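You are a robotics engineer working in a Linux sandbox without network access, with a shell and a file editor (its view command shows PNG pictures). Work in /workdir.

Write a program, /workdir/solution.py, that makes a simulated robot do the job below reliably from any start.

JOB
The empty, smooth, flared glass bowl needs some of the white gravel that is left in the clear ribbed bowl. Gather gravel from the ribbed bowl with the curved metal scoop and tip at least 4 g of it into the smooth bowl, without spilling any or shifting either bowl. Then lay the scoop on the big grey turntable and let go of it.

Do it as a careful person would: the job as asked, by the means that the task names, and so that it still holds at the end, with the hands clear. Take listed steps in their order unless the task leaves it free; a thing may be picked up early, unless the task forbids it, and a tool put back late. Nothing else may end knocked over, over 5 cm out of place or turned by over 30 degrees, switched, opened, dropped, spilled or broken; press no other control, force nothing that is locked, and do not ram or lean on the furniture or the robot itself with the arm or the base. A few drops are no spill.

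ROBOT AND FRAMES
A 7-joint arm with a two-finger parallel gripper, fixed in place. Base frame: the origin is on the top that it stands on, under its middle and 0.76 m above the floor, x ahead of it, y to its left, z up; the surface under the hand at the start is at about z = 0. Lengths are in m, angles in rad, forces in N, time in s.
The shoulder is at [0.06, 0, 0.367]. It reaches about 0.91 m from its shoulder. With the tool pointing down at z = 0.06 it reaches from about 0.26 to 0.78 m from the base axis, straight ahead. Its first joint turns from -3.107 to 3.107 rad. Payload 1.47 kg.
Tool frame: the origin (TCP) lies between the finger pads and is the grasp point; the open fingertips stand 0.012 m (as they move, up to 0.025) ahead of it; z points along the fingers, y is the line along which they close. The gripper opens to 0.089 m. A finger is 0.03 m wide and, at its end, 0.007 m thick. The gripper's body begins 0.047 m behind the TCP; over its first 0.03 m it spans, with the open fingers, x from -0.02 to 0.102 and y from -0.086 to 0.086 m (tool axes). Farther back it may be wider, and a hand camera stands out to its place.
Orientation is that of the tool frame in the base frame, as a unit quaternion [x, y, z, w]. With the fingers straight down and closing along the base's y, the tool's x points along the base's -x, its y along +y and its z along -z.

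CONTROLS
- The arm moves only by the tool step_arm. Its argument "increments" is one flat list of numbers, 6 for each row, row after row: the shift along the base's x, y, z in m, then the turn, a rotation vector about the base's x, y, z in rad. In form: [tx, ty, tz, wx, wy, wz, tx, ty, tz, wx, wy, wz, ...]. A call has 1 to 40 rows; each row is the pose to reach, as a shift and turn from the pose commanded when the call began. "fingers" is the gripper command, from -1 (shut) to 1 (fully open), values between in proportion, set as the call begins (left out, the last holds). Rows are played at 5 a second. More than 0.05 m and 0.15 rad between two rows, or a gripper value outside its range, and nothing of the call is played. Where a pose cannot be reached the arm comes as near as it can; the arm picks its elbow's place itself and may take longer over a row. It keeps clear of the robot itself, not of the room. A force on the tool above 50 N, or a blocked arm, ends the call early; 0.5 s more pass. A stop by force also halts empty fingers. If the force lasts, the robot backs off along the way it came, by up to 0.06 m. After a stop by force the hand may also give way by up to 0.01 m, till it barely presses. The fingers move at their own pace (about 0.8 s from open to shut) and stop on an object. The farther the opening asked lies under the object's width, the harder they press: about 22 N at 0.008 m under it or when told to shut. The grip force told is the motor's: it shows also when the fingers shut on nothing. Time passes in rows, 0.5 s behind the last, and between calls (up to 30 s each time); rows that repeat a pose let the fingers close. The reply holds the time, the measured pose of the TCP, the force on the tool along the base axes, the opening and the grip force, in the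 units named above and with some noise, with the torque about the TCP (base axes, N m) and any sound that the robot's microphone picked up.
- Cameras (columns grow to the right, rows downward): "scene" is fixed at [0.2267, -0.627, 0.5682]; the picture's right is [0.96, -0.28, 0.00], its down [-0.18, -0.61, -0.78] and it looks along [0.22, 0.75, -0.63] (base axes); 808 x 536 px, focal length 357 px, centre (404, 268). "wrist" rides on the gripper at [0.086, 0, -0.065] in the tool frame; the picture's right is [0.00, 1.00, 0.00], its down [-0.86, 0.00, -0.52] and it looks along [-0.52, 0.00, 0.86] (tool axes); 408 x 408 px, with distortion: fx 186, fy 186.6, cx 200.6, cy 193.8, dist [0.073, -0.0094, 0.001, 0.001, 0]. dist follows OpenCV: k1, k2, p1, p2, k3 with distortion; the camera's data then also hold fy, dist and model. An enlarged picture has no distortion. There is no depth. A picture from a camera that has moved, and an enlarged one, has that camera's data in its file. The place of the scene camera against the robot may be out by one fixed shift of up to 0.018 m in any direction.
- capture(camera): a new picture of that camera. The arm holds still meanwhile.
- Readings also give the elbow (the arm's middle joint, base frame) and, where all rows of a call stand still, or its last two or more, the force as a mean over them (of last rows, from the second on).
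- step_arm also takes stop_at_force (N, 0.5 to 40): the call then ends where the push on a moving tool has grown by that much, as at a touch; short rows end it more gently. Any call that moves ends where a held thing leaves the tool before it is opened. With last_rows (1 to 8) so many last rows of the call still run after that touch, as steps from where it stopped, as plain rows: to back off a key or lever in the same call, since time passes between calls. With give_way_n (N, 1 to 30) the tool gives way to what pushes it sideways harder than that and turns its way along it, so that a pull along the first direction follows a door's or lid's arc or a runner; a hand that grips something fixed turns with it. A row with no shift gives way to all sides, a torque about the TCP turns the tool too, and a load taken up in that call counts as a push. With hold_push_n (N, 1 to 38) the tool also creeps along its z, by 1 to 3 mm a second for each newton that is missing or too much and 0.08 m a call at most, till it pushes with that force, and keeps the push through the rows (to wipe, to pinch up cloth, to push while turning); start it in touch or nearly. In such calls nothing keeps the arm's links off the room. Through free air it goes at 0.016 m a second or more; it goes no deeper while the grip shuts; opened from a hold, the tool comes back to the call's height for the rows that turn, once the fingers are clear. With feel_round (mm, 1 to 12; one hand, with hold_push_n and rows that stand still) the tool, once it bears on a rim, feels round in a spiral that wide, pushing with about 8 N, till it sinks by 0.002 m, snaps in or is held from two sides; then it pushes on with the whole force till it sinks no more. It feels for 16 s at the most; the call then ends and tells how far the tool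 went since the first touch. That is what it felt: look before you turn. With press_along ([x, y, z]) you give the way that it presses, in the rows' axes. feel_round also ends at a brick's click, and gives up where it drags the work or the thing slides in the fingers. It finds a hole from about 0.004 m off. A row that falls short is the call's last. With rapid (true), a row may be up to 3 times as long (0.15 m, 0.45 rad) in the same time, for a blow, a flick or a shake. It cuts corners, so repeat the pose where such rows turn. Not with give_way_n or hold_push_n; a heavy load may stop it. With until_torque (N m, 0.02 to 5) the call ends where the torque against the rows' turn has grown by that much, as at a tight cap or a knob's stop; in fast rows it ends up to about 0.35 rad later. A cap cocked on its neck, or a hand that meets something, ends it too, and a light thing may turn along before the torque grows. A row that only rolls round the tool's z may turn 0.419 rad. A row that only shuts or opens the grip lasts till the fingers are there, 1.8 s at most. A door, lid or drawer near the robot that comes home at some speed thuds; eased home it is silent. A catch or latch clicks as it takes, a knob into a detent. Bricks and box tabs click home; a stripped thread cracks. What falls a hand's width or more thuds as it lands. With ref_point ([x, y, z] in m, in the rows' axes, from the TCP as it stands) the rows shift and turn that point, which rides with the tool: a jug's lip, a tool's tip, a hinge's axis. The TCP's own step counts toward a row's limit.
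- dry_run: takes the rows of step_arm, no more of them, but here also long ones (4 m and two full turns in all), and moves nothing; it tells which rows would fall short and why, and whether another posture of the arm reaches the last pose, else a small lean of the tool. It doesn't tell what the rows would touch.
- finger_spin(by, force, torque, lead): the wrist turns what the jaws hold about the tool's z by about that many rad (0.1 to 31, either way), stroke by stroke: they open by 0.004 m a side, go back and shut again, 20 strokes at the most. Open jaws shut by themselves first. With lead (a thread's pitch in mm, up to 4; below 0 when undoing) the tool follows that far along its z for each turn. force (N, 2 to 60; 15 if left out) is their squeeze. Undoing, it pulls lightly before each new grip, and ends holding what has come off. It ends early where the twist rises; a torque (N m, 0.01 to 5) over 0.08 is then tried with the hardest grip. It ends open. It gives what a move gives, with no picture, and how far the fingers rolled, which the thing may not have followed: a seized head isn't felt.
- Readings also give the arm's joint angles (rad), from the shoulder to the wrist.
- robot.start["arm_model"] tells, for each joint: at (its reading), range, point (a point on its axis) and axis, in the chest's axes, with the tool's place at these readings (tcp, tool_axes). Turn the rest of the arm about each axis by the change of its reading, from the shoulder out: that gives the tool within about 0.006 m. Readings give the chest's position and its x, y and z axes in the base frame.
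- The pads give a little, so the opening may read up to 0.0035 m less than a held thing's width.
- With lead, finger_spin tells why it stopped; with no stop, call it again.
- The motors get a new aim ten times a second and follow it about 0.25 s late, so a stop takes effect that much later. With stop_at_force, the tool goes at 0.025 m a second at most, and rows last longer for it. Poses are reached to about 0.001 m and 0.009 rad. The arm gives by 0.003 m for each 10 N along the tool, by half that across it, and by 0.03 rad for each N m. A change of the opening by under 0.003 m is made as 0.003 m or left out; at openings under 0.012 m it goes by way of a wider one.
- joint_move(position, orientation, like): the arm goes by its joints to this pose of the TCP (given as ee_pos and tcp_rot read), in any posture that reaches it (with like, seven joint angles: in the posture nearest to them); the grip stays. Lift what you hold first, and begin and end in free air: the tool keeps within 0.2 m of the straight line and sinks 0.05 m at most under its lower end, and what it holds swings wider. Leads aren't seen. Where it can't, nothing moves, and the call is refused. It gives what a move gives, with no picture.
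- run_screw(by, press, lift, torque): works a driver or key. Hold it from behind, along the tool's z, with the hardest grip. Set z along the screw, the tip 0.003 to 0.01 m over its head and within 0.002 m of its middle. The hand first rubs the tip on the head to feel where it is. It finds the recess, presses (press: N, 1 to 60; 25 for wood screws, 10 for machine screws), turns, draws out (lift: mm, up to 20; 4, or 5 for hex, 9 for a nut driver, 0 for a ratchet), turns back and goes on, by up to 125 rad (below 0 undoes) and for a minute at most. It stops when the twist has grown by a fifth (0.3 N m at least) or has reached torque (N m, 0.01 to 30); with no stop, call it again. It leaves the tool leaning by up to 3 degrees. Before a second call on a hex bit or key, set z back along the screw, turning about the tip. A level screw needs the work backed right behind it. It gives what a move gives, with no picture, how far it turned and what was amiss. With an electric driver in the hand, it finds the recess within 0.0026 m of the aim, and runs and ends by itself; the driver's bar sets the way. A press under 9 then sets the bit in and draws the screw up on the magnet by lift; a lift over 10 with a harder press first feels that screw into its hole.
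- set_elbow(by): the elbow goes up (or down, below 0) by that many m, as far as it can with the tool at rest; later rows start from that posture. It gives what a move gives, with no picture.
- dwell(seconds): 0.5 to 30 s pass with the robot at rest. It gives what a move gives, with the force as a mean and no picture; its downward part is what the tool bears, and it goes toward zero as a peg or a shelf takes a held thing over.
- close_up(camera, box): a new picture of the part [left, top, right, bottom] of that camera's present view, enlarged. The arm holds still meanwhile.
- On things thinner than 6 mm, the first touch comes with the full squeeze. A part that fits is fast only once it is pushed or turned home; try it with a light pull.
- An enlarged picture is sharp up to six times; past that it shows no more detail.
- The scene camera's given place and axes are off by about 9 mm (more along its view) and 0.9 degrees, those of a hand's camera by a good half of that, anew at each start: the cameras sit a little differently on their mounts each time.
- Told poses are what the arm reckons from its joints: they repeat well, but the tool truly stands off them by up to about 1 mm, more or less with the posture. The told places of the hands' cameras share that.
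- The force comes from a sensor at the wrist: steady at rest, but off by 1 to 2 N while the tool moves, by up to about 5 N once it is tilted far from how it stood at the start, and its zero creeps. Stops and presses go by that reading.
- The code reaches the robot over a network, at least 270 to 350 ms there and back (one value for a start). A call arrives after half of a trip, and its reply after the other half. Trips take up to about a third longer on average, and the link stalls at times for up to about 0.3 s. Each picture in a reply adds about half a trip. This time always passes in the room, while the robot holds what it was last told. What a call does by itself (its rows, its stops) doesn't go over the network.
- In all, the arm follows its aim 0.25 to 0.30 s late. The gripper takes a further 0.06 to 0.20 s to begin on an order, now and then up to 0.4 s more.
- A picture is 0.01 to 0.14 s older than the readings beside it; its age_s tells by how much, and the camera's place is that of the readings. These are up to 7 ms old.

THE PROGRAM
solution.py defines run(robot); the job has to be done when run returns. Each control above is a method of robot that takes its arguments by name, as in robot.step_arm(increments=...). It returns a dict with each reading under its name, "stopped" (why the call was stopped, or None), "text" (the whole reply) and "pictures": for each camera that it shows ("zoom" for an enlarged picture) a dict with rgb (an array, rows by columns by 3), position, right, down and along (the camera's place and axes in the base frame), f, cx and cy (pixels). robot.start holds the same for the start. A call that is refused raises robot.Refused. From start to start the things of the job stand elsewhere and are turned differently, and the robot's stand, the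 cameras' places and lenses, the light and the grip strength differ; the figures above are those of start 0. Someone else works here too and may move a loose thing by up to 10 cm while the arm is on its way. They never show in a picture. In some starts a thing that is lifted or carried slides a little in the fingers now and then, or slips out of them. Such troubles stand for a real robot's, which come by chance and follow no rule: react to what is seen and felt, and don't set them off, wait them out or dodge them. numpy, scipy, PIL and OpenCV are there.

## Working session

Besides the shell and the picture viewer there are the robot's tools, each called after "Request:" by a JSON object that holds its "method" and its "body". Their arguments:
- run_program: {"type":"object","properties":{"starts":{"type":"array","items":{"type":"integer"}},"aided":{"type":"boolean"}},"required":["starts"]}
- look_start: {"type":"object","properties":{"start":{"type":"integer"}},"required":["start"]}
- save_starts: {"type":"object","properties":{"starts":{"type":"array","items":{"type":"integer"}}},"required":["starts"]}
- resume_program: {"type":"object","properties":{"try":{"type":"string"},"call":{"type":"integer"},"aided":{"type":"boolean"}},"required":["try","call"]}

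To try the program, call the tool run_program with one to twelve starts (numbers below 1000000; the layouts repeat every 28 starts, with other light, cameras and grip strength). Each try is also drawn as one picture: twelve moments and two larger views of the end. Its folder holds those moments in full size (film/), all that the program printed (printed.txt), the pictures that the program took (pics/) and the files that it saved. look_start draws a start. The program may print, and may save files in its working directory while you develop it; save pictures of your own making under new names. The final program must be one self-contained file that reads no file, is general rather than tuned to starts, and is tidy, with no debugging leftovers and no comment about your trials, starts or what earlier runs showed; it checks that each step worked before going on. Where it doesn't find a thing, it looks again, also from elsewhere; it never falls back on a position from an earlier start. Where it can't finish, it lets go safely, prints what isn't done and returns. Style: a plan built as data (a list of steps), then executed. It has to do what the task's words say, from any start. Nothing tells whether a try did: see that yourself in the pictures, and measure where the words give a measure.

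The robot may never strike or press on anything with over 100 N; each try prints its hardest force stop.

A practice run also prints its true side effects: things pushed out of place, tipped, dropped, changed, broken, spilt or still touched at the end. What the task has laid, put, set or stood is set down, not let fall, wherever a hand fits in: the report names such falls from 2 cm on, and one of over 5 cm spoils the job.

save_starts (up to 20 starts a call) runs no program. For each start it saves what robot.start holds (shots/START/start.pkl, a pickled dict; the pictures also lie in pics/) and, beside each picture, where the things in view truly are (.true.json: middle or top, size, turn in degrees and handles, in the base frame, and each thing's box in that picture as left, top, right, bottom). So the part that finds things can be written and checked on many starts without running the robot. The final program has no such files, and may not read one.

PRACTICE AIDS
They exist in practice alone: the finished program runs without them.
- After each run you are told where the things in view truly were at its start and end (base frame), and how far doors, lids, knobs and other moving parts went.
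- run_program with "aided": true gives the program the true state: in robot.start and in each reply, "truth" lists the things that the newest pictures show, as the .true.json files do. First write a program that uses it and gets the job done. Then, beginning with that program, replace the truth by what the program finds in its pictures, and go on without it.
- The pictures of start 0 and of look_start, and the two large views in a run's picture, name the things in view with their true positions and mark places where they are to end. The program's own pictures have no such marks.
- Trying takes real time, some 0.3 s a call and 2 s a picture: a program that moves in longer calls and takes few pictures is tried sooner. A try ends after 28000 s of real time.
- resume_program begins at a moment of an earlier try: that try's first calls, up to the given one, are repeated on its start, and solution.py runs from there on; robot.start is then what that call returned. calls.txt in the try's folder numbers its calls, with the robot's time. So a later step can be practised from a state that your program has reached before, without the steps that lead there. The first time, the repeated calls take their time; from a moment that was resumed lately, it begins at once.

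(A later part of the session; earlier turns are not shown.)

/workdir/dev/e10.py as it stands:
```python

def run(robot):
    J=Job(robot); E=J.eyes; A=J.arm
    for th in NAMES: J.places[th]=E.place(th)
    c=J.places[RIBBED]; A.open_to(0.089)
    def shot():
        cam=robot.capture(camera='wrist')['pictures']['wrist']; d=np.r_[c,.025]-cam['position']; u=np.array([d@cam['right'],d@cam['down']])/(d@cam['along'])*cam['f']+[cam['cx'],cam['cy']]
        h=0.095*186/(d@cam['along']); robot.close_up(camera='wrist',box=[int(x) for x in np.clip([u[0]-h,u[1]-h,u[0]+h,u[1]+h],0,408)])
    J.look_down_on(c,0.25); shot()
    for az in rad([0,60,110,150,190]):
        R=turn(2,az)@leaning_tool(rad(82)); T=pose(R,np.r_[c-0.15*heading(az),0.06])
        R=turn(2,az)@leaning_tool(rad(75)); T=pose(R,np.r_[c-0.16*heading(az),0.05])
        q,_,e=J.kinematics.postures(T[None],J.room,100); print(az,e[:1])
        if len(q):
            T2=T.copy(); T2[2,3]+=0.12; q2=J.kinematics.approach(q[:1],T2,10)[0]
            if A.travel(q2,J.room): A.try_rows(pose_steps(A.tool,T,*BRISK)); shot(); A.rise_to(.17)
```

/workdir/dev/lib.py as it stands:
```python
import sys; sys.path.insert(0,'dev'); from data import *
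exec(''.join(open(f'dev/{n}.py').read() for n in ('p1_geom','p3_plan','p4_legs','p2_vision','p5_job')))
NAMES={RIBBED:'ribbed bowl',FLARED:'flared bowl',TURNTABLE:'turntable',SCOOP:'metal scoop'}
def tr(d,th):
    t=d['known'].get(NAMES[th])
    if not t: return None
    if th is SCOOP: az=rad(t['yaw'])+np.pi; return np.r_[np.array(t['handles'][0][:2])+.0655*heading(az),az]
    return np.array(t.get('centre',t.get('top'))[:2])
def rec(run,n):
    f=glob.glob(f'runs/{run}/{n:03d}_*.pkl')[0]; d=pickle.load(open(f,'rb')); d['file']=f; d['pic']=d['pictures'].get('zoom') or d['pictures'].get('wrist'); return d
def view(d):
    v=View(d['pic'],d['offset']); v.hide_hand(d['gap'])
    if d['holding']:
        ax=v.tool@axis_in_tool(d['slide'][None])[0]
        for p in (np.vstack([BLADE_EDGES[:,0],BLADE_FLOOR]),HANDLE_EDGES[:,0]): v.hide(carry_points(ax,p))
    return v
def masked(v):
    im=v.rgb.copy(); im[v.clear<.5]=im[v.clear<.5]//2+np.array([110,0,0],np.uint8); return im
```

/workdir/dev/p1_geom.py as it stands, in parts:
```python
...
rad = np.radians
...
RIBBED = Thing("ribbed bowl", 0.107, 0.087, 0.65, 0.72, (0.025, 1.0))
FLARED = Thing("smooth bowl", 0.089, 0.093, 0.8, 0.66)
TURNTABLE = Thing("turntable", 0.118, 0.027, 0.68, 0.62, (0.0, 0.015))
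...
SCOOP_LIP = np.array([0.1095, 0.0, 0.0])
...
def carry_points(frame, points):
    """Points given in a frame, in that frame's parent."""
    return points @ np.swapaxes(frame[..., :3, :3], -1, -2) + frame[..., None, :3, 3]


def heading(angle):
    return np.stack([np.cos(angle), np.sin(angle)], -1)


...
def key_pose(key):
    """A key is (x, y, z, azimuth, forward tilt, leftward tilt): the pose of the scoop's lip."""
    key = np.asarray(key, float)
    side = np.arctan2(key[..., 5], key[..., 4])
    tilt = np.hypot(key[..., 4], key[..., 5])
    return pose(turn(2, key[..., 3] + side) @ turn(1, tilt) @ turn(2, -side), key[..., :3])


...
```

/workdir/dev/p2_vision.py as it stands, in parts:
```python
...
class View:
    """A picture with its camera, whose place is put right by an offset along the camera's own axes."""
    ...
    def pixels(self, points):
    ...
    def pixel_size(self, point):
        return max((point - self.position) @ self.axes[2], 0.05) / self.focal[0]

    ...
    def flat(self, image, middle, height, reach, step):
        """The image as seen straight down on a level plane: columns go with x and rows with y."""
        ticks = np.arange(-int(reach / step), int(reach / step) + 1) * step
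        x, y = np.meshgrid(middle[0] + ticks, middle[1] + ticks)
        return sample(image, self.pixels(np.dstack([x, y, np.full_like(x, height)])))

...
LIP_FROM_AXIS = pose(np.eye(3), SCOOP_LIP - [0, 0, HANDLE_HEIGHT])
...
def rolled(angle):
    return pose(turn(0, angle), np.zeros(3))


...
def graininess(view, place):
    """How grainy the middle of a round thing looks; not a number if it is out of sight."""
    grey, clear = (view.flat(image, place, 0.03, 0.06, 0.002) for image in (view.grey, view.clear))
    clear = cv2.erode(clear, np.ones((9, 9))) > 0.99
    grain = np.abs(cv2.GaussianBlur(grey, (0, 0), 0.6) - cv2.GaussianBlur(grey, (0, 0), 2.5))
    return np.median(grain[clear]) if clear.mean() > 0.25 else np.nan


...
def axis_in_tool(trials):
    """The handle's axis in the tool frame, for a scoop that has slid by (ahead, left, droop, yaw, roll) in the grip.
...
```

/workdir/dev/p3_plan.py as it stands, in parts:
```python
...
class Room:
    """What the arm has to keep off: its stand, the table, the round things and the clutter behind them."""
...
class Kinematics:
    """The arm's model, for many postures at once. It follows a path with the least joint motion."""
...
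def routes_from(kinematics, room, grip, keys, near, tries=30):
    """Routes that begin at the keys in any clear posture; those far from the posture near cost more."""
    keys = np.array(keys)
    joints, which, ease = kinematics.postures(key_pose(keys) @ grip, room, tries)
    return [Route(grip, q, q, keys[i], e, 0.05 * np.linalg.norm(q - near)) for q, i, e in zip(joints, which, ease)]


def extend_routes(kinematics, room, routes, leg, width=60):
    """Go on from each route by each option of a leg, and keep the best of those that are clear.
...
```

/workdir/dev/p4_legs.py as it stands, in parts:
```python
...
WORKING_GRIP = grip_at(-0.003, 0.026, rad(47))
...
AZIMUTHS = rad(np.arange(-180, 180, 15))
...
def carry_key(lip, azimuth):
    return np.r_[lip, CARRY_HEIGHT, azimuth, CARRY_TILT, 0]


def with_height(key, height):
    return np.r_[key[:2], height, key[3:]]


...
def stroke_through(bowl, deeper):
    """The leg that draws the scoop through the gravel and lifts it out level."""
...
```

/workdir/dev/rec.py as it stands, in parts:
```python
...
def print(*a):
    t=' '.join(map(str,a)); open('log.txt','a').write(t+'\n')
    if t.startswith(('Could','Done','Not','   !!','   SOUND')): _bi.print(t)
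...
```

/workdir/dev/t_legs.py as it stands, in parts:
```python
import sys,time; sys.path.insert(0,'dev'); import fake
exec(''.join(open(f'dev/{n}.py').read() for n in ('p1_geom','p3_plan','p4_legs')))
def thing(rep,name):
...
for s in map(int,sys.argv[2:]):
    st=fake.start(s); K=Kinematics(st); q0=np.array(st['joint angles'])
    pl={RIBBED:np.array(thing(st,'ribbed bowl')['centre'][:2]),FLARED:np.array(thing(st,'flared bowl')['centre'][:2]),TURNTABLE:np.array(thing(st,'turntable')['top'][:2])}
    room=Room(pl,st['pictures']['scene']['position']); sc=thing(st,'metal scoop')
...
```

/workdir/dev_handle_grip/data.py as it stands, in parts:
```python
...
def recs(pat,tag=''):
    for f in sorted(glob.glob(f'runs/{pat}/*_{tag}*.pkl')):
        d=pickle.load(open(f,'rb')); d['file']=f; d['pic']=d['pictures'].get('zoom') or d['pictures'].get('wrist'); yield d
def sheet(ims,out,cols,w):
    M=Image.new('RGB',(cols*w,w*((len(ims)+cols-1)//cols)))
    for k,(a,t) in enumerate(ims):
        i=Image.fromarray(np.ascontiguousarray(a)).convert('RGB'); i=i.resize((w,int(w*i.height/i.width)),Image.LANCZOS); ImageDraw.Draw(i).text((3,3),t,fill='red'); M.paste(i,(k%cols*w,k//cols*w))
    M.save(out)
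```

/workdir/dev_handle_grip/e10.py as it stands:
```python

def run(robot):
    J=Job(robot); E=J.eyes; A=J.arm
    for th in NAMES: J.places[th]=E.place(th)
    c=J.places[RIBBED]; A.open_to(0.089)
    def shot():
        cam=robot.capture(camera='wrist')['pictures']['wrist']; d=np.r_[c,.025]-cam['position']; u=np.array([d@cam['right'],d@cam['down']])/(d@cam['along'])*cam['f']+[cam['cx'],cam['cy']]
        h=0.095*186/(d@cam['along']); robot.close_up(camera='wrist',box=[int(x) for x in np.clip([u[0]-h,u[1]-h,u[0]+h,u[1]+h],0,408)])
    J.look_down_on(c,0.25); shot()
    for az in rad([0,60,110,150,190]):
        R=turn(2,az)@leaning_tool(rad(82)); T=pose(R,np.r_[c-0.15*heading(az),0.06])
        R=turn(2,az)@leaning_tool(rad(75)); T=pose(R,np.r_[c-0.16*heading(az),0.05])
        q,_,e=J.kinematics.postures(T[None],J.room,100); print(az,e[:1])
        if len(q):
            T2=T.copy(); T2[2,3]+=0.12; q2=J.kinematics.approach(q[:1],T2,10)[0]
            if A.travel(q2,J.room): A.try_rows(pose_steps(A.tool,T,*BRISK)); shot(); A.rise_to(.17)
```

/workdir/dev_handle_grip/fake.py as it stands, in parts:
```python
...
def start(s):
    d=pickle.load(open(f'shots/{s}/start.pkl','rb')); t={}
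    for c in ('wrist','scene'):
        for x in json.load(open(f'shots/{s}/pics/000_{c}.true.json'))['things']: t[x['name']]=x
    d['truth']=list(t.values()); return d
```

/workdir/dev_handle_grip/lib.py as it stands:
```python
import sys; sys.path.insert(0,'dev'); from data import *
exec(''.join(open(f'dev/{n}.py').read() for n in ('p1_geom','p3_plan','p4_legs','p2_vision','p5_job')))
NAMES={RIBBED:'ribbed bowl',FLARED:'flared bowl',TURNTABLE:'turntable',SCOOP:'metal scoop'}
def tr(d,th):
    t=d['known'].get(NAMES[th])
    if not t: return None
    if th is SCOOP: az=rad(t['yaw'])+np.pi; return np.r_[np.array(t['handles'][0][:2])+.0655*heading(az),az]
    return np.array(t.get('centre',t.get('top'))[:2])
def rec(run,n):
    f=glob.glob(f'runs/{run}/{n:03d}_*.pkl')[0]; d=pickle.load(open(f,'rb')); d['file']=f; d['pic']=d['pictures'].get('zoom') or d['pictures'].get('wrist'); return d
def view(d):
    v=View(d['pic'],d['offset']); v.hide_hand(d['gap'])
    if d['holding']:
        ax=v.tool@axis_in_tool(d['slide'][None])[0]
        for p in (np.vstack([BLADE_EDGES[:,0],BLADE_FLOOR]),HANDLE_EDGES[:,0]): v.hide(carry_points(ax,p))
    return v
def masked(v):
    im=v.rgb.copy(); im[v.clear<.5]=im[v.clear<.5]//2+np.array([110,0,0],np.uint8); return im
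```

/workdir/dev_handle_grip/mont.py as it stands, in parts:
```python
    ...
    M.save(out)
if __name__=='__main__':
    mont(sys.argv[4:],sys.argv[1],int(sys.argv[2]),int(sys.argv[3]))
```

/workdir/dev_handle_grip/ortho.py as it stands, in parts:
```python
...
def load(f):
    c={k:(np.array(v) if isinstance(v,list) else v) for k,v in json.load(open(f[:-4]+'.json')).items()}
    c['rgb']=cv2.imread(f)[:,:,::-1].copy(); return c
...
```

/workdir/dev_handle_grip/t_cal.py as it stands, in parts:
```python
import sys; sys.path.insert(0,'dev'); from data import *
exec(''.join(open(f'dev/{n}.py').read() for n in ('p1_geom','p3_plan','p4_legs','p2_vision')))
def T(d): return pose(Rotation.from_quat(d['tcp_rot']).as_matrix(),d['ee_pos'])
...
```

```bash
cd /workdir; grep -rn -i -E "gravel|[0-9] g[ ,.;]|pebble" runs/00*/printed.txt runs/01[0-4]*/printed.txt start0/pics/*.json 2>/dev/null | cut -c1-200 | head; python3 - <<'E'
import sys; sys.path.insert(0,'dev')
exec(open('dev/lib.py').read())
seen=set()
for f in sorted(glob.glob('runs/*/*.pkl')):
    try: d=pickle.load(open(f,'rb'))
    except Exception: continue
    if not isinstance(d,dict): continue
    for k,t in (d.get('known') or {}).items():
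        if ('small' in k and 'ball' in k) or 'gravel' in k or 'grain' in k:
            b=d['known'].get('ribbed bowl'); key=(f.split('/')[1],k,tuple(np.round(t.get('centre',[0]),2)))
            if key not in seen: seen.add(key); print(f[5:],k,t.get('centre'),(np.array(t['centre'])-b['centre']*np.array([1,1,0])).round(3))
E
```

```text
runs/012_start1/printed.txt:16:done: gather gravel 116.8
runs/012_start20/printed.txt:15:done: gather gravel 85.9
026_start55/032_tipback.pkl small wooden ball [0.099, 0.471, 0.034] [0.023 0.016 0.034]
026_start55/033_tipback.pkl small wooden ball [0.099, 0.471, 0.035] [0.023 0.016 0.035]
026_start55/039_gather.pkl small wooden ball [0.028, 0.481, 0.166] [-0.047  0.026  0.166]
026_start55/040_tip.pkl small wooden ball [0.382, 0.316, 0.167] [ 0.307 -0.139  0.167]
026_start55/042_tip.pkl small wooden ball [0.39, 0.315, 0.116] [ 0.315 -0.14   0.116]
026_start55/043_tip.pkl small wooden ball [0.386, 0.277, 0.011] [ 0.311 -0.178  0.011]
```

View /workdir/runs/029_start49/film.png

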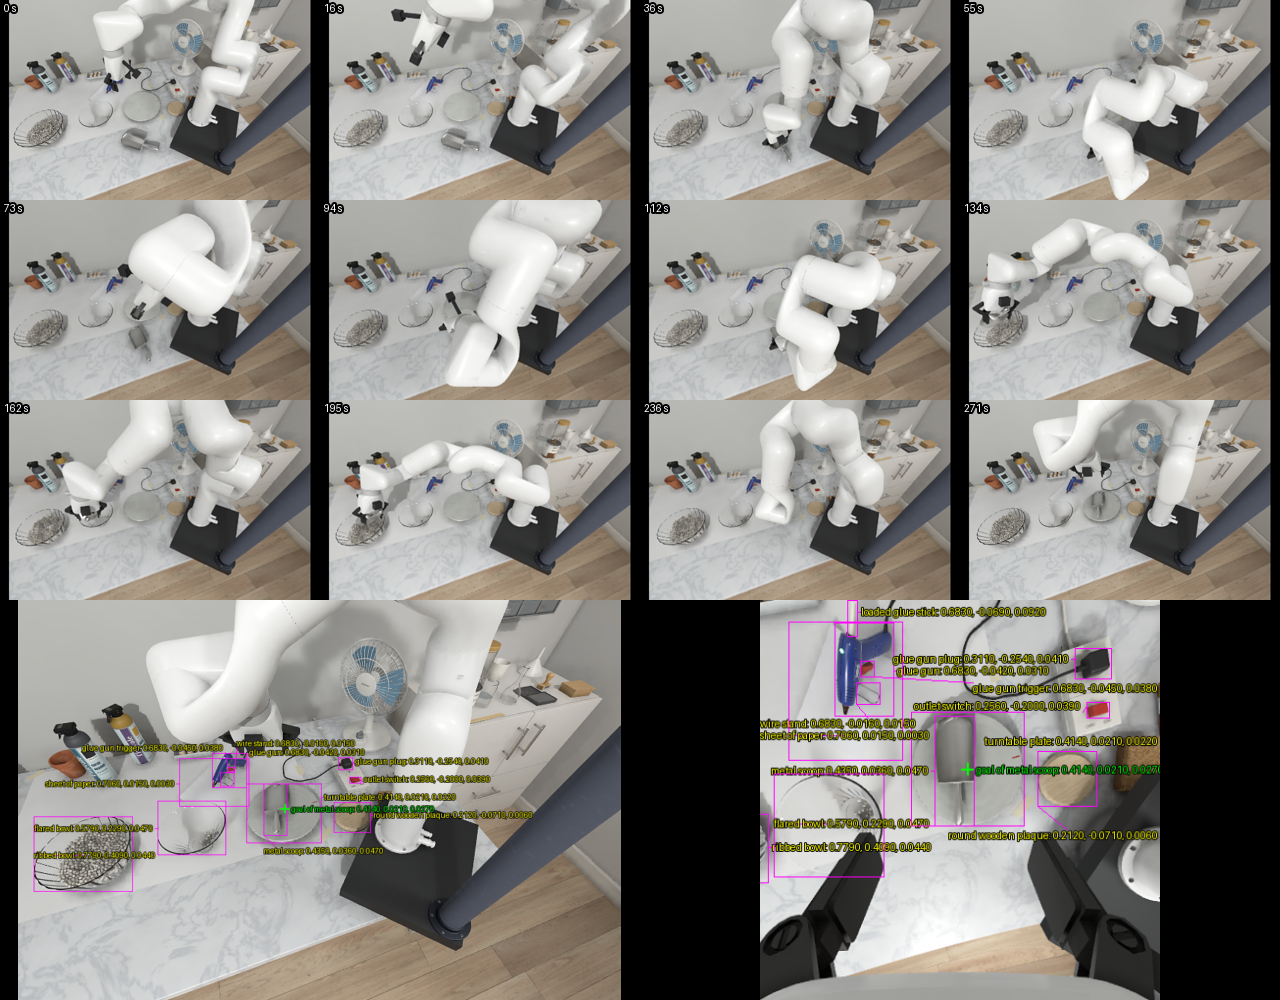

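```bash
cd /workdir; cat > /tmp/t5.py <<'E'
import sys; sys.path.insert(0,'dev')
exec(open('dev/lib.py').read())
ims=[]
for run in ('029_start55','029_start49','029_start39','029_start45'):
    D=[d for d in recs(run) if 'ribbed bowl' in d['known'] and 'offset' in d and 'wrist' in d['pictures'] or 'zoom' in d['pictures']]
    b=np.array(D[0]['known']['ribbed bowl']['centre'][:2]) if 'ribbed bowl' in D[0]['known'] else None
    V=[]
    for d in D:
        if 'ribbed bowl' not in d['known']: continue
        b=np.array(d['known']['ribbed bowl']['centre'][:2])
        if d['tag']=='tip': break
        v=view(d); c=v.flat(v.clear,b,.045,.05,.002)
        if c.mean()>.5 and v.pixel_size(np.r_[b,.045])<.0014 and graininess(v,b)>.03: V.append((v,d['file'],b))
    print(run,[(f[-18:],(v.position-np.r_[b,0]).round(2).tolist()) for v,f,b in V])
    for i in range(len(V)):
      for j in range(i):
        b=V[i][2]; sc=[]
        if np.linalg.norm(V[i][0].position-V[j][0].position)<.08: continue
        zs=np.arange(.025,.07,.001)
        for z in zs:
            A=[v.flat(v.grey,b,z,.045,.001) for v in (V[i][0],V[j][0])]; A=[a-cv2.GaussianBlur(a,(0,0),5) for a in A]
            m=V[i][0].flat(V[i][0].clear,b,z,.045,.001)*V[j][0].flat(V[j][0].clear,b,z,.045,.001)
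            sc.append((A[0]*A[1]*m).sum()/np.sqrt((A[0]**2*m).sum()*(A[1]**2*m).sum()))
        print('  ',i,j,zs[np.argmax(sc)].round(3),np.max(sc).round(2))
    for v,f,b in V[:2]:
        im=v.flat(v.rgb,b,.045,.125,.0005).copy()
        for r in (.06,.07,.08,.09): cv2.circle(im,(250,250),int(r/.0005),(255,0,0),1)
        ims.append((im,f[5:]))
sheet(ims,'/tmp/a.png',4,400)
E
python3 /tmp/t5.py; grep -n -i -E "profile|floor|wall|level" dev/e[3-9].py dev/e10.py dev/base.py dev/p5_old.py | head -20
```

```text
029_start55 [('008_findthings.pkl', [0.15, 0.02, 0.56]), ('t55/013_gather.pkl', [-0.03, 0.04, 0.26])]
   1 0 0.047 0.27
029_start49 [('003_findthings.pkl', [-0.29, -0.24, 0.56]), ('t49/023_gather.pkl', [0.01, -0.07, 0.25])]
   1 0 0.047 0.36
029_start39 [('007_findthings.pkl', [-0.38, 0.07, 0.56]), ('t39/018_gather.pkl', [-0.01, 0.07, 0.25])]
   1 0 0.052 0.25
029_start45 [('003_findthings.pkl', [-0.33, -0.24, 0.55]), ('t45/015_gather.pkl', [-0.02, -0.08, 0.22])]
   1 0 0.063 0.04
dev/e5.py:25:        R2=toolR(az,np.radians(62)); r=a.go([(g+[0,0,.2],R2)],w=0.05); print('   level',rel(r)); scoop(); zoom(a.p+0.03*h,66)
dev/p5_old.py:167:        return level_key(self.scoop[:2] + ahead * heading(self.scoop[2]), self.scoop[2], height)
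dev/p5_old.py:172:        for level in (0.04, height):
dev/p5_old.py:176:            fingers = finger_command(0.089 if level > height else hold.opening)
dev/p5_old.py:177:            if not self.arm.try_keys([self.scoop_key(level, ahead)], hold.grip, STEADY, stop_at_force=8, fingers=fingers):
dev/p5_old.py:266:        self.begin(self.routes(HELD, [down_and_up(top, 0.14)], [level_key(self.places[TURNTABLE], way, 0.14) for way in AZIMUTHS]))
dev/p5_old.py:270:        self.arm.along([level_key(self.places[TURNTABLE], azimuth, top + 0.035)], HELD, STEADY)
dev/p5_old.py:271:        self.arm.try_keys([level_key(self.places[TURNTABLE], azimuth, top - 0.001)], HELD, SLOW, stop_at_force=4)
```

View /tmp/a.png

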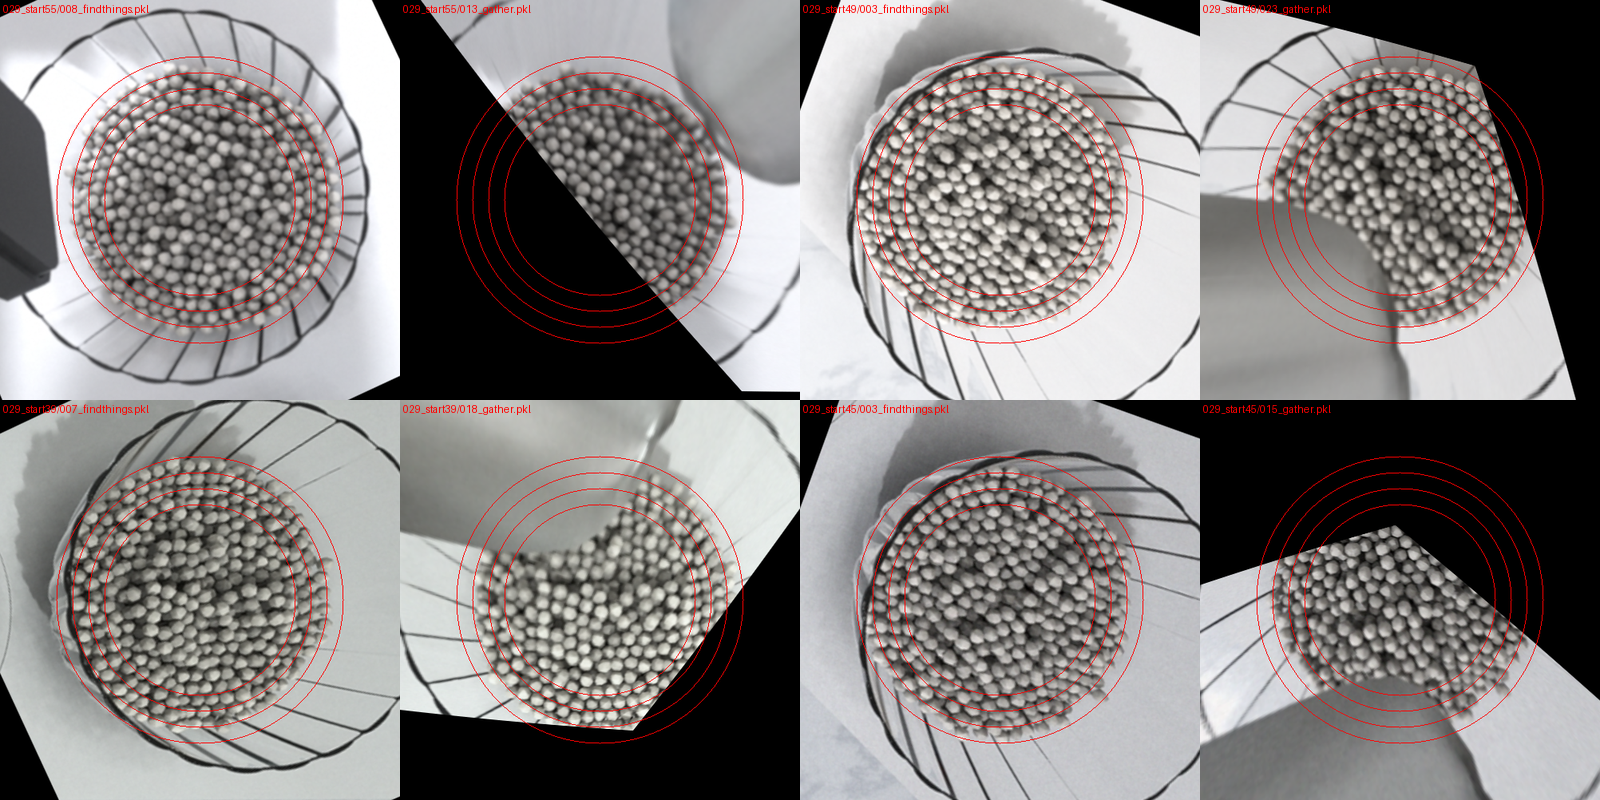

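```bash
cd /workdir; cat > dev/t_clear.py <<'E'
import sys; sys.path.insert(0,'dev')
exec(''.join(open(f'dev/{n}.py').read() for n in ('p1_geom','p3_plan','p4_legs','p2_vision')))
rimx=[-0.02,0.03,0.06,0.08,0.094,0.1075,0.1107]; rimy=[.0353,.037,.0373,.0363,.031,.012,0]; rimz=np.array([.008,.0103,.0066,-.0007,-.0074,-.014,-.018])+.025
P=[]
for x in np.r_[np.arange(-.02,.08,.005),np.arange(.08,.1108,.002)]:
    w,h=np.interp(x,rimx,rimy),np.interp(x,rimx,rimz); zb=np.interp(x,[-.02,.08,.1107],[0,0.001,.007])
    for a in np.linspace(-1,1,21):
        y=w*np.sin(a*np.pi/2); f=(1-np.sqrt(1-(y/.0375)**2))/max(1-np.sqrt(1-(w/.0375)**2),1e-6); P.append([x,y,zb+(h-zb)*f])
BL=np.array(P)-SCOOP_LIP
FI=carry_points(WORKING_GRIP,np.array([[x,s*(.0365+t),z] for x in(-.015,0,.015) for s in(-1,1) for z,t in((.014,.007),(0,.009),(-.02,.012),(-.03,.035),(-.05,.045))]))
def clear(p):
    r=np.linalg.norm(p[...,:2],axis=-1); z=p[...,2]
    ring=np.hypot(r-.1055,z-.086)-.002
    sph=.107-np.hypot(r,z-.113)
    return np.where((z<.086)&(r<.108),np.minimum(sph,ring),ring)
def report(keys,n=4):
    for i in range(1,len(keys)-2):
        out=[]
        for t in np.arange(n)/n:
            T=key_pose(keys[i]+(keys[i+1]-keys[i])*t); p=carry_points(T,BL); c=clear(p); j=c.argmin(); f=clear(carry_points(T,FI)).min()
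            out.append('%3d(x%4d y%3d) f%3d z%3d'%(c[j]*1e3,BL[j,0]*1e3,BL[j,1]*1e3,f*1e3,p[:,2].min()*1e3))
        print(i,' | '.join(out))
if __name__=='__main__':
    for cost,keys in stroke_through(np.zeros(2),0)(np.zeros(6))[:3]:
        print(); report(np.vstack([np.zeros(6),keys]))
E
python3 dev/t_clear.py
```

```text
1  80(x  -3 y  0) f138 z127 |  73(x -15 y  0) f126 z114 |  67(x -25 y  0) f114 z102 |  60(x -29 y  0) f102 z 89
2  55(x -34 y  0) f 91 z 77 |  50(x   0 y  0) f 82 z 66 |  41(x   0 y  0) f 73 z 56 |  32(x   0 y  0) f 63 z 46
3  23(x   0 y  0) f 54 z 36 |  26(x   0 y  0) f 55 z 35 |  27(x   0 y  0) f 57 z 34 |  26(x   0 y  0) f 60 z 33
4  23(x   0 y  0) f 63 z 31 |  23(x   0 y  0) f 58 z 34 |  23(x   0 y  0) f 53 z 37 |  23(x   0 y  0) f 48 z 39
5  21(x   0 y  0) f 44 z 42 |  24(x   0 y  0) f 41 z 47 |  27(x   0 y  0) f 38 z 53 |  29(x   0 y  0) f 36 z 59
6  31(x   0 y  0) f 32 z 64 |  34(x-129 y  0) f 35 z 78 |  36(x-129 y  0) f 39 z 91 |  39(x-129 y  0) f 43 z103

1  78(x -21 y  0) f130 z128 |  69(x -29 y  0) f117 z116 |  60(x -29 y  0) f105 z103 |  53(x -34 y  0) f 93 z 91
2  46(x -49 y  0) f 80 z 78 |  40(x -54 y  0) f 70 z 68 |  35(x -64 y  0) f 60 z 57 |  29(x -74 y  0) f 50 z 47
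3  24(x -84 y  0) f 40 z 36 |  27(x   0 y  0) f 38 z 35 |  28(x   0 y  0) f 40 z 34 |  26(x   0 y  0) f 44 z 33
4  22(x   0 y  0) f 49 z 32 |  22(x   0 y  0) f 47 z 34 |  22(x   0 y  0) f 46 z 37 |  21(x   0 y  0) f 45 z 39
5  19(x   0 y  0) f 44 z 42 |  22(x   0 y  0) f 42 z 48 |  25(x   0 y  0) f 39 z 53 |  27(x   0 y  0) f 37 z 59
6  29(x   0 y  0) f 34 z 64 |  35(x-129 y  0) f 36 z 78 |  37(x-129 y  0) f 40 z 91 |  40(x-129 y  0) f 44 z103

1  82(x -69 y 33) f 75 z119 |  74(x -74 y 33) f 65 z109 |  67(x -84 y 32) f 55 z 99 |  59(x -89 y 32) f 45 z 89
2  51(x -94 y 32) f 35 z 79 |  43(x-104 y 32) f 26 z 70 |  35(x-109 y 32) f 17 z 60 |  28(x-114 y 31) f  9 z 50
3  20(x-119 y 31) f  4 z 40 |  20(x-124 y 31) f  4 z 40 |  19(x-119 y 35) f  4 z 39 |  16(x-114 y 35) f  3 z 38
4  11(x -15 y 30) f  0 z 37 |   9(x -15 y 30) f  0 z 40 |   8(x -15 y 30) f  0 z 43 |   6(x -15 y 30) f  0 z 45
5   4(x -15 y 30) f  0 z 47 |   7(x -15 y 30) f  3 z 54 |  10(x -15 y 30) f  6 z 61 |  12(x -15 y 30) f  7 z 68
6  14(x -15 y 30) f  7 z 74 |  26(x -15 y 30) f 18 z 85 |  35(x-129 y 16) f 28 z 96 |  41(x-129 y 10) f 39 z106
```

```bash
cd /workdir; cat > /tmp/t6.py <<'E'
import sys; sys.path.insert(0,'dev')
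exec(open('dev/lib.py').read())
d=rec('029_start49',23); v=View(d['pic'],d['offset']); im=cv2.resize(v.rgb,None,fx=3,fy=3,interpolation=cv2.INTER_CUBIC)
im=(255*(im/255.)**.6).astype(np.uint8)
for x,col in ((.015,(255,0,0)),(-.015,(0,255,0))):
  for z in (0.014,0,-.01,-.02,-.03,-.04,-.05):
    for y in (.036,.046,.056,.066,.076):
        if x<0 and y>.05: continue
        p=v.pixels(carry_points(v.tool,np.array([[x,y,z]])))[0]*3; cv2.circle(im,(int(p[0]),int(p[1])),3,col,-1)
        if y==.076 or (y==.046 and x<0): cv2.putText(im,'%d'%(z*1e3),(int(p[0])+5,int(p[1])),0,.5,col)
cv2.imwrite('/tmp/a.png',im[550:,500:,::-1])
E
python3 /tmp/t6.py
```

```text
(no output)
```

View /tmp/a.png

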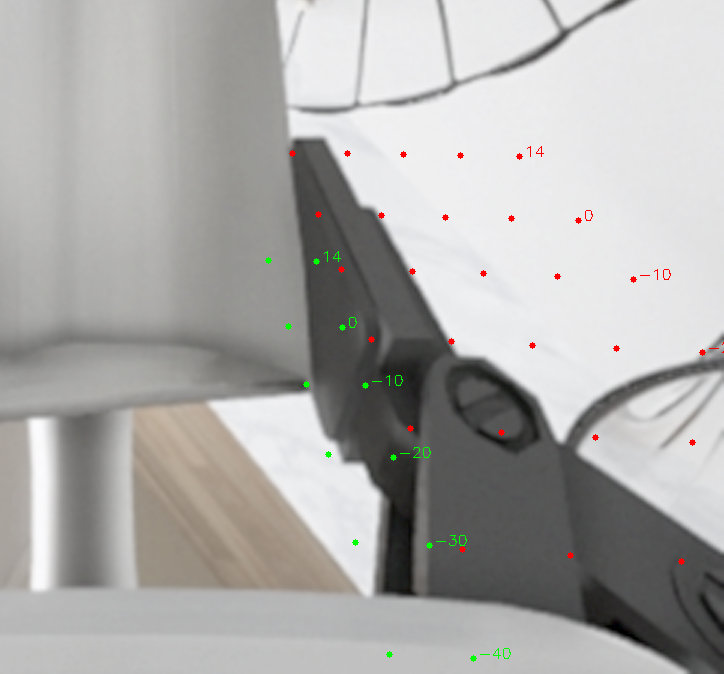

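```bash
cd /workdir; cat > dev/t_clear.py <<'E'
import sys; sys.path.insert(0,'dev')
exec(''.join(open(f'dev/{n}.py').read() for n in ('p1_geom','p3_plan','p4_legs','p2_vision')))
rimx=[-0.02,0.03,0.06,0.08,0.094,0.1075,0.1107]; rimy=[.0353,.037,.0373,.0363,.031,.012,0]; rimz=np.array([.008,.0103,.0066,-.0007,-.0074,-.014,-.018])+.025
P=[]
for x in np.r_[np.arange(-.02,.08,.005),np.arange(.08,.1108,.002)]:
    w,h=np.interp(x,rimx,rimy),np.interp(x,rimx,rimz); zb=np.interp(x,[-.02,.08,.1107],[0,0.001,.007])
    for a in np.linspace(-1,1,21):
        y=w*np.sin(a*np.pi/2); f=(1-np.sqrt(1-(y/.0375)**2))/max(1-np.sqrt(1-(w/.0375)**2),1e-6); P.append([x,y,zb+(h-zb)*f])
BL=np.array(P)-SCOOP_LIP
FT=np.array([[x*k,s*y,z] for x in(-.015,0,.015) for s in(-1,1) for z,y,k in((.017,.042,1),(.008,.044,1),(0,.046,1),(-.01,.046,1),(-.02,.046,1),(-.028,.054,1),(-.04,.07,.6),(-.05,.08,.6))])
def clear(p):
    r=np.linalg.norm(p[...,:2],axis=-1); z=p[...,2]
    ring=np.hypot(r-.1055,z-.086)-.002
    sph=.107-np.hypot(r,z-.113)
    return np.where((z<.086)&(r<.108),np.minimum(sph,ring),ring)
def grip_of(roll,left=0):
    return np.linalg.inv(axis_in_tool(np.array([[0,.002*np.sign(roll),rad(-1.5),0,rad(roll)]]))[0]@rolled(-rad(left))@LIP_FROM_AXIS)
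def report(keys,rolls,n=3):
    for i in range(2,len(keys)-2):
        out=[]
        for t in np.arange(n)/n:
            T=key_pose(keys[i]+(keys[i+1]-keys[i])*t); p=carry_points(T,BL); c=clear(p); j=c.argmin(); f=[clear(carry_points(T@grip_of(r),FT)).min()*1e3 for r in rolls]
            out.append('%3d(x%4d y%3d) z%3d f%s'%(c[j]*1e3,BL[j,0]*1e3,BL[j,1]*1e3,p[:,2].min()*1e3,' '.join('%3d'%x for x in f)))
        print(i,' | '.join(out))
if __name__=='__main__':
    for cost,keys in stroke_through(np.zeros(2),0)(np.zeros(6)):
        print(np.degrees(keys[1][4:]).round()); 
        if keys[1][5]>=0: report(np.vstack([np.zeros(6),keys]),(-18,-11,11,18))
E
python3 dev/t_clear.py
```

```text
[68.  0.]
2  55(x -34 y  0) z 77 f 79  84  84  79 |  47(x   0 y  0) z 63 f 67  71  71  67 |  35(x   0 y  0) z 49 f 55  59  59  55
3  23(x   0 y  0) z 36 f 43  47  47  43 |  27(x   0 y  0) z 34 f 45  49  49  45 |  27(x   0 y  0) z 33 f 49  53  53  49
4  23(x   0 y  0) z 31 f 55  59  59  55 |  23(x   0 y  0) z 35 f 48  52  52  48 |  23(x   0 y  0) z 38 f 43  47  47  43
5  21(x   0 y  0) z 42 f 39  43  43  39 |  25(x   0 y  0) z 49 f 33  38  38  33 |  28(x   0 y  0) z 57 f 29  33  33  29
6  31(x   0 y  0) z 64 f 21  28  28  21 |  35(x-129 y  0) z 82 f 28  32  32  28 |  38(x-129 y  0) z 99 f 33  37  37  33
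[55.  0.]
2  46(x -49 y  0) z 78 f 67  72  72  67 |  38(x -59 y  0) z 64 f 53  58  58  53 |  31(x -69 y  0) z 50 f 40  45  45  40
3  24(x -84 y  0) z 36 f 26  31  31  26 |  28(x   0 y  0) z 35 f 26  31  31  26 |  27(x   0 y  0) z 33 f 30  36  36  30
4  22(x   0 y  0) z 32 f 40  45  45  40 |  22(x   0 y  0) z 35 f 40  43  43  40 |  21(x   0 y  0) z 39 f 40  43  43  40
5  19(x   0 y  0) z 42 f 38  42  42  38 |  23(x   0 y  0) z 49 f 34  38  38  34 |  27(x   0 y  0) z 57 f 30  34  34  30
6  29(x   0 y  0) z 64 f 22  30  30  22 |  36(x-129 y  0) z 82 f 28  33  33  28 |  39(x-129 y  0) z 99 f 33  38  38  33
[42. 50.]
2  51(x -94 y 32) z 79 f 34  34  36  37 |  41(x-104 y 32) z 66 f 22  22  24  24 |  30(x-114 y 31) z 53 f 11  11  13  13
3  20(x-119 y 31) z 40 f  4   4   4   3 |  20(x-119 y 33) z 39 f  5   4   5   3 |  17(x-114 y 35) z 38 f  3   2   6   4
4  11(x -15 y 30) z 37 f -1   0   1   2 |   9(x -15 y 30) z 41 f -2   0   2   1 |   7(x -15 y 30) z 44 f  0  -1   2   0
5   4(x -15 y 30) z 47 f -1  -2   1   0 |   8(x -15 y 30) z 57 f  0   2   3   2 |  12(x -15 y 30) z 66 f  3   4   4   4
6  14(x -15 y 30) z 74 f  7   6   6   5 |  30(x -15 y 30) z 89 f 23  22  20  18 |  39(x-129 y 10) z102 f 38  38  32  29
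[ 42. -50.]
```

```bash
cd /workdir; cat > dev/t_stroke.py <<'E'
import sys,time; sys.path.insert(0,'dev'); import fake; from t_clear import *
def thing(rep,name):
    for t in rep['truth']:
        if t['name']==name: return t
def mk(bowl,azimuth,side,way,out_by):
    side=rad(side); s=np.sin(side)
    edge=np.array([-0.024*s*s,0.039*s,0.007+0.019*s*s])
    middle=bowl+out_by*np.sign(side)*heading(azimuth+side-np.pi/2)
    keys=[]
    for past,z,tilt in way:
        att=np.r_[azimuth,rad(tilt)*heading(side)]
        keys.append(np.r_[np.r_[middle+past*heading(azimuth+side),z]-key_pose(np.r_[0,0,0,att])[:3,:3]@edge,att])
    out=np.r_[bowl+0.06*heading(azimuth),0.115,azimuth,0,0]
    return [with_height(keys[0],0.125),*keys,out,carry_key(out[:2],azimuth)]
def reach(side,way,out_by,starts=(11,12,17,21,24),rolls=(-12,12)):
    res=[]
    for s in starts:
        st=fake.start(s); K=Kinematics(st); q0=np.array(st['joint angles'])
        pl={RIBBED:np.array(thing(st,'ribbed bowl')['centre'][:2]),FLARED:np.array(thing(st,'flared bowl')['centre'][:2]),TURNTABLE:np.array(thing(st,'turntable')['top'][:2])}
        room=Room(pl,st['pictures']['scene']['position']); o=[]
        for roll in rolls:
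            G=grip_of(roll)
            R=routes_from(K,room,G,[carry_key(pl[RIBBED],a) for a in AZIMUTHS],q0)
            R=extend_routes(K,room,R,lambda key:[(0,mk(pl[RIBBED],key[3],sg*side,way,out_by)) for sg in (1,-1)])
            o.append('%.2f'%max([r.ease for r in R],default=0))
        res.append('%d:'%s+'/'.join(o))
    print('   reach',' '.join(res),flush=True)
if __name__=='__main__':
    W=[(-0.028,0.078,66),(-0.028,0.038,66),(0.02,0.035,60),(0.043,0.044,43),(0.053,0.066,22)]
    for side,ob in ((25,0.005),(33,0.01),(40,0.015),(46,0.02)):
        print('side',side,ob); report(np.vstack([np.zeros(6),mk(np.zeros(2),0,side,W,ob)]),(-12,12)); reach(side,W,ob)
E
python3 dev/t_stroke.py
```

```text
side 25 0.005
2  52(x -15 y-25) z 78 f 68  63 |  45(x   0 y  0) z 64 f 55  50 |  34(x   0 y  0) z 51 f 42  38
3  23(x   0 y  0) z 38 f 30  26 |  26(x   0 y  0) z 37 f 32  28 |  27(x   0 y  0) z 36 f 35  33
4  24(x   0 y  1) z 35 f 38  39 |  25(x   0 y  1) z 37 f 38  38 |  25(x   0 y  1) z 40 f 37  37
5  24(x   0 y  2) z 43 f 36  35 |  28(x   0 y  1) z 49 f 35  32 |  31(x   0 y  1) z 56 f 34  30
6  33(x   0 y  1) z 63 f 33  28 |  36(x-129 y  5) z 83 f 38  32 |  40(x-129 y  5) z100 f 41  37
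   reach 11:0.00/0.00 12:1.46/0.98 17:0.00/0.00 21:0.00/0.00 24:0.00/0.00
side 33 0.01
2  47(x -15 y-21) z 78 f 57  55 |  40(x   0 y  0) z 64 f 45  43 |  30(x   0 y  0) z 51 f 32  30
3  20(x   0 y  0) z 38 f 21  17 |  24(x   0 y  0) z 37 f 26  22 |  25(x   0 y  0) z 36 f 31  29
4  23(x   0 y  1) z 35 f 34  30 |  23(x   0 y  1) z 37 f 34  32 |  23(x   0 y  1) z 40 f 34  32
5  22(x   0 y  1) z 42 f 33  31 |  26(x   0 y  1) z 49 f 33  29 |  29(x   0 y  1) z 56 f 32  27
6  31(x   0 y  0) z 62 f 32  25 |  36(x-129 y  5) z 82 f 37  31 |  39(x-129 y  5) z 99 f 40  36
   reach 11:0.41/0.51 12:1.39/1.39 17:0.00/0.00 21:0.56/0.50 24:0.00/0.08
side 40 0.015
2  41(x  -5 y-16) z 78 f 49  48 |  35(x   0 y -1) z 65 f 37  35 |  26(x   0 y  0) z 52 f 25  22
3  16(x   0 y  0) z 38 f 17  11 |  20(x   0 y  0) z 37 f 24  19 |  22(x   0 y  0) z 36 f 29  18
4  21(x   0 y  1) z 35 f 30  17 |  21(x   0 y  1) z 37 f 30  19 |  21(x   0 y  1) z 40 f 30  20
5  20(x   0 y  1) z 42 f 30  20 |  23(x   0 y  1) z 49 f 30  21 |  26(x   0 y  1) z 55 f 30  21
6  28(x   0 y  0) z 61 f 30  19 |  36(x-129 y 10) z 81 f 36  29 |  39(x-129 y  5) z 98 f 40  36
   reach 11:0.74/0.74 12:1.34/1.46 17:0.03/0.22 21:0.74/0.74 24:0.74/0.74
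side 46 0.02
2  35(x  -3 y-13) z 78 f 42  41 |  30(x   0 y -1) z 64 f 31  28 |  22(x   0 y  0) z 51 f 22  17
3  12(x   0 y  0) z 38 f 18   9 |  17(x   0 y  0) z 37 f 24   9 |  19(x   0 y  0) z 36 f 27   8
4  18(x   0 y  1) z 35 f 26   7 |  19(x   0 y  1) z 38 f 28   9 |  18(x   0 y  1) z 40 f 29  10
5  18(x   0 y  1) z 42 f 28   9 |  21(x   0 y  1) z 48 f 29  12 |  23(x   0 y  0) z 54 f 30  14
6  25(x   0 y  0) z 60 f 30  15 |  37(x-129 y 10) z 80 f 36  26 |  39(x-129 y  5) z 98 f 39  36
   reach 11:0.15/0.15 12:1.12/1.12 17:0.15/0.15 21:0.15/0.15 24:0.15/0.15
```

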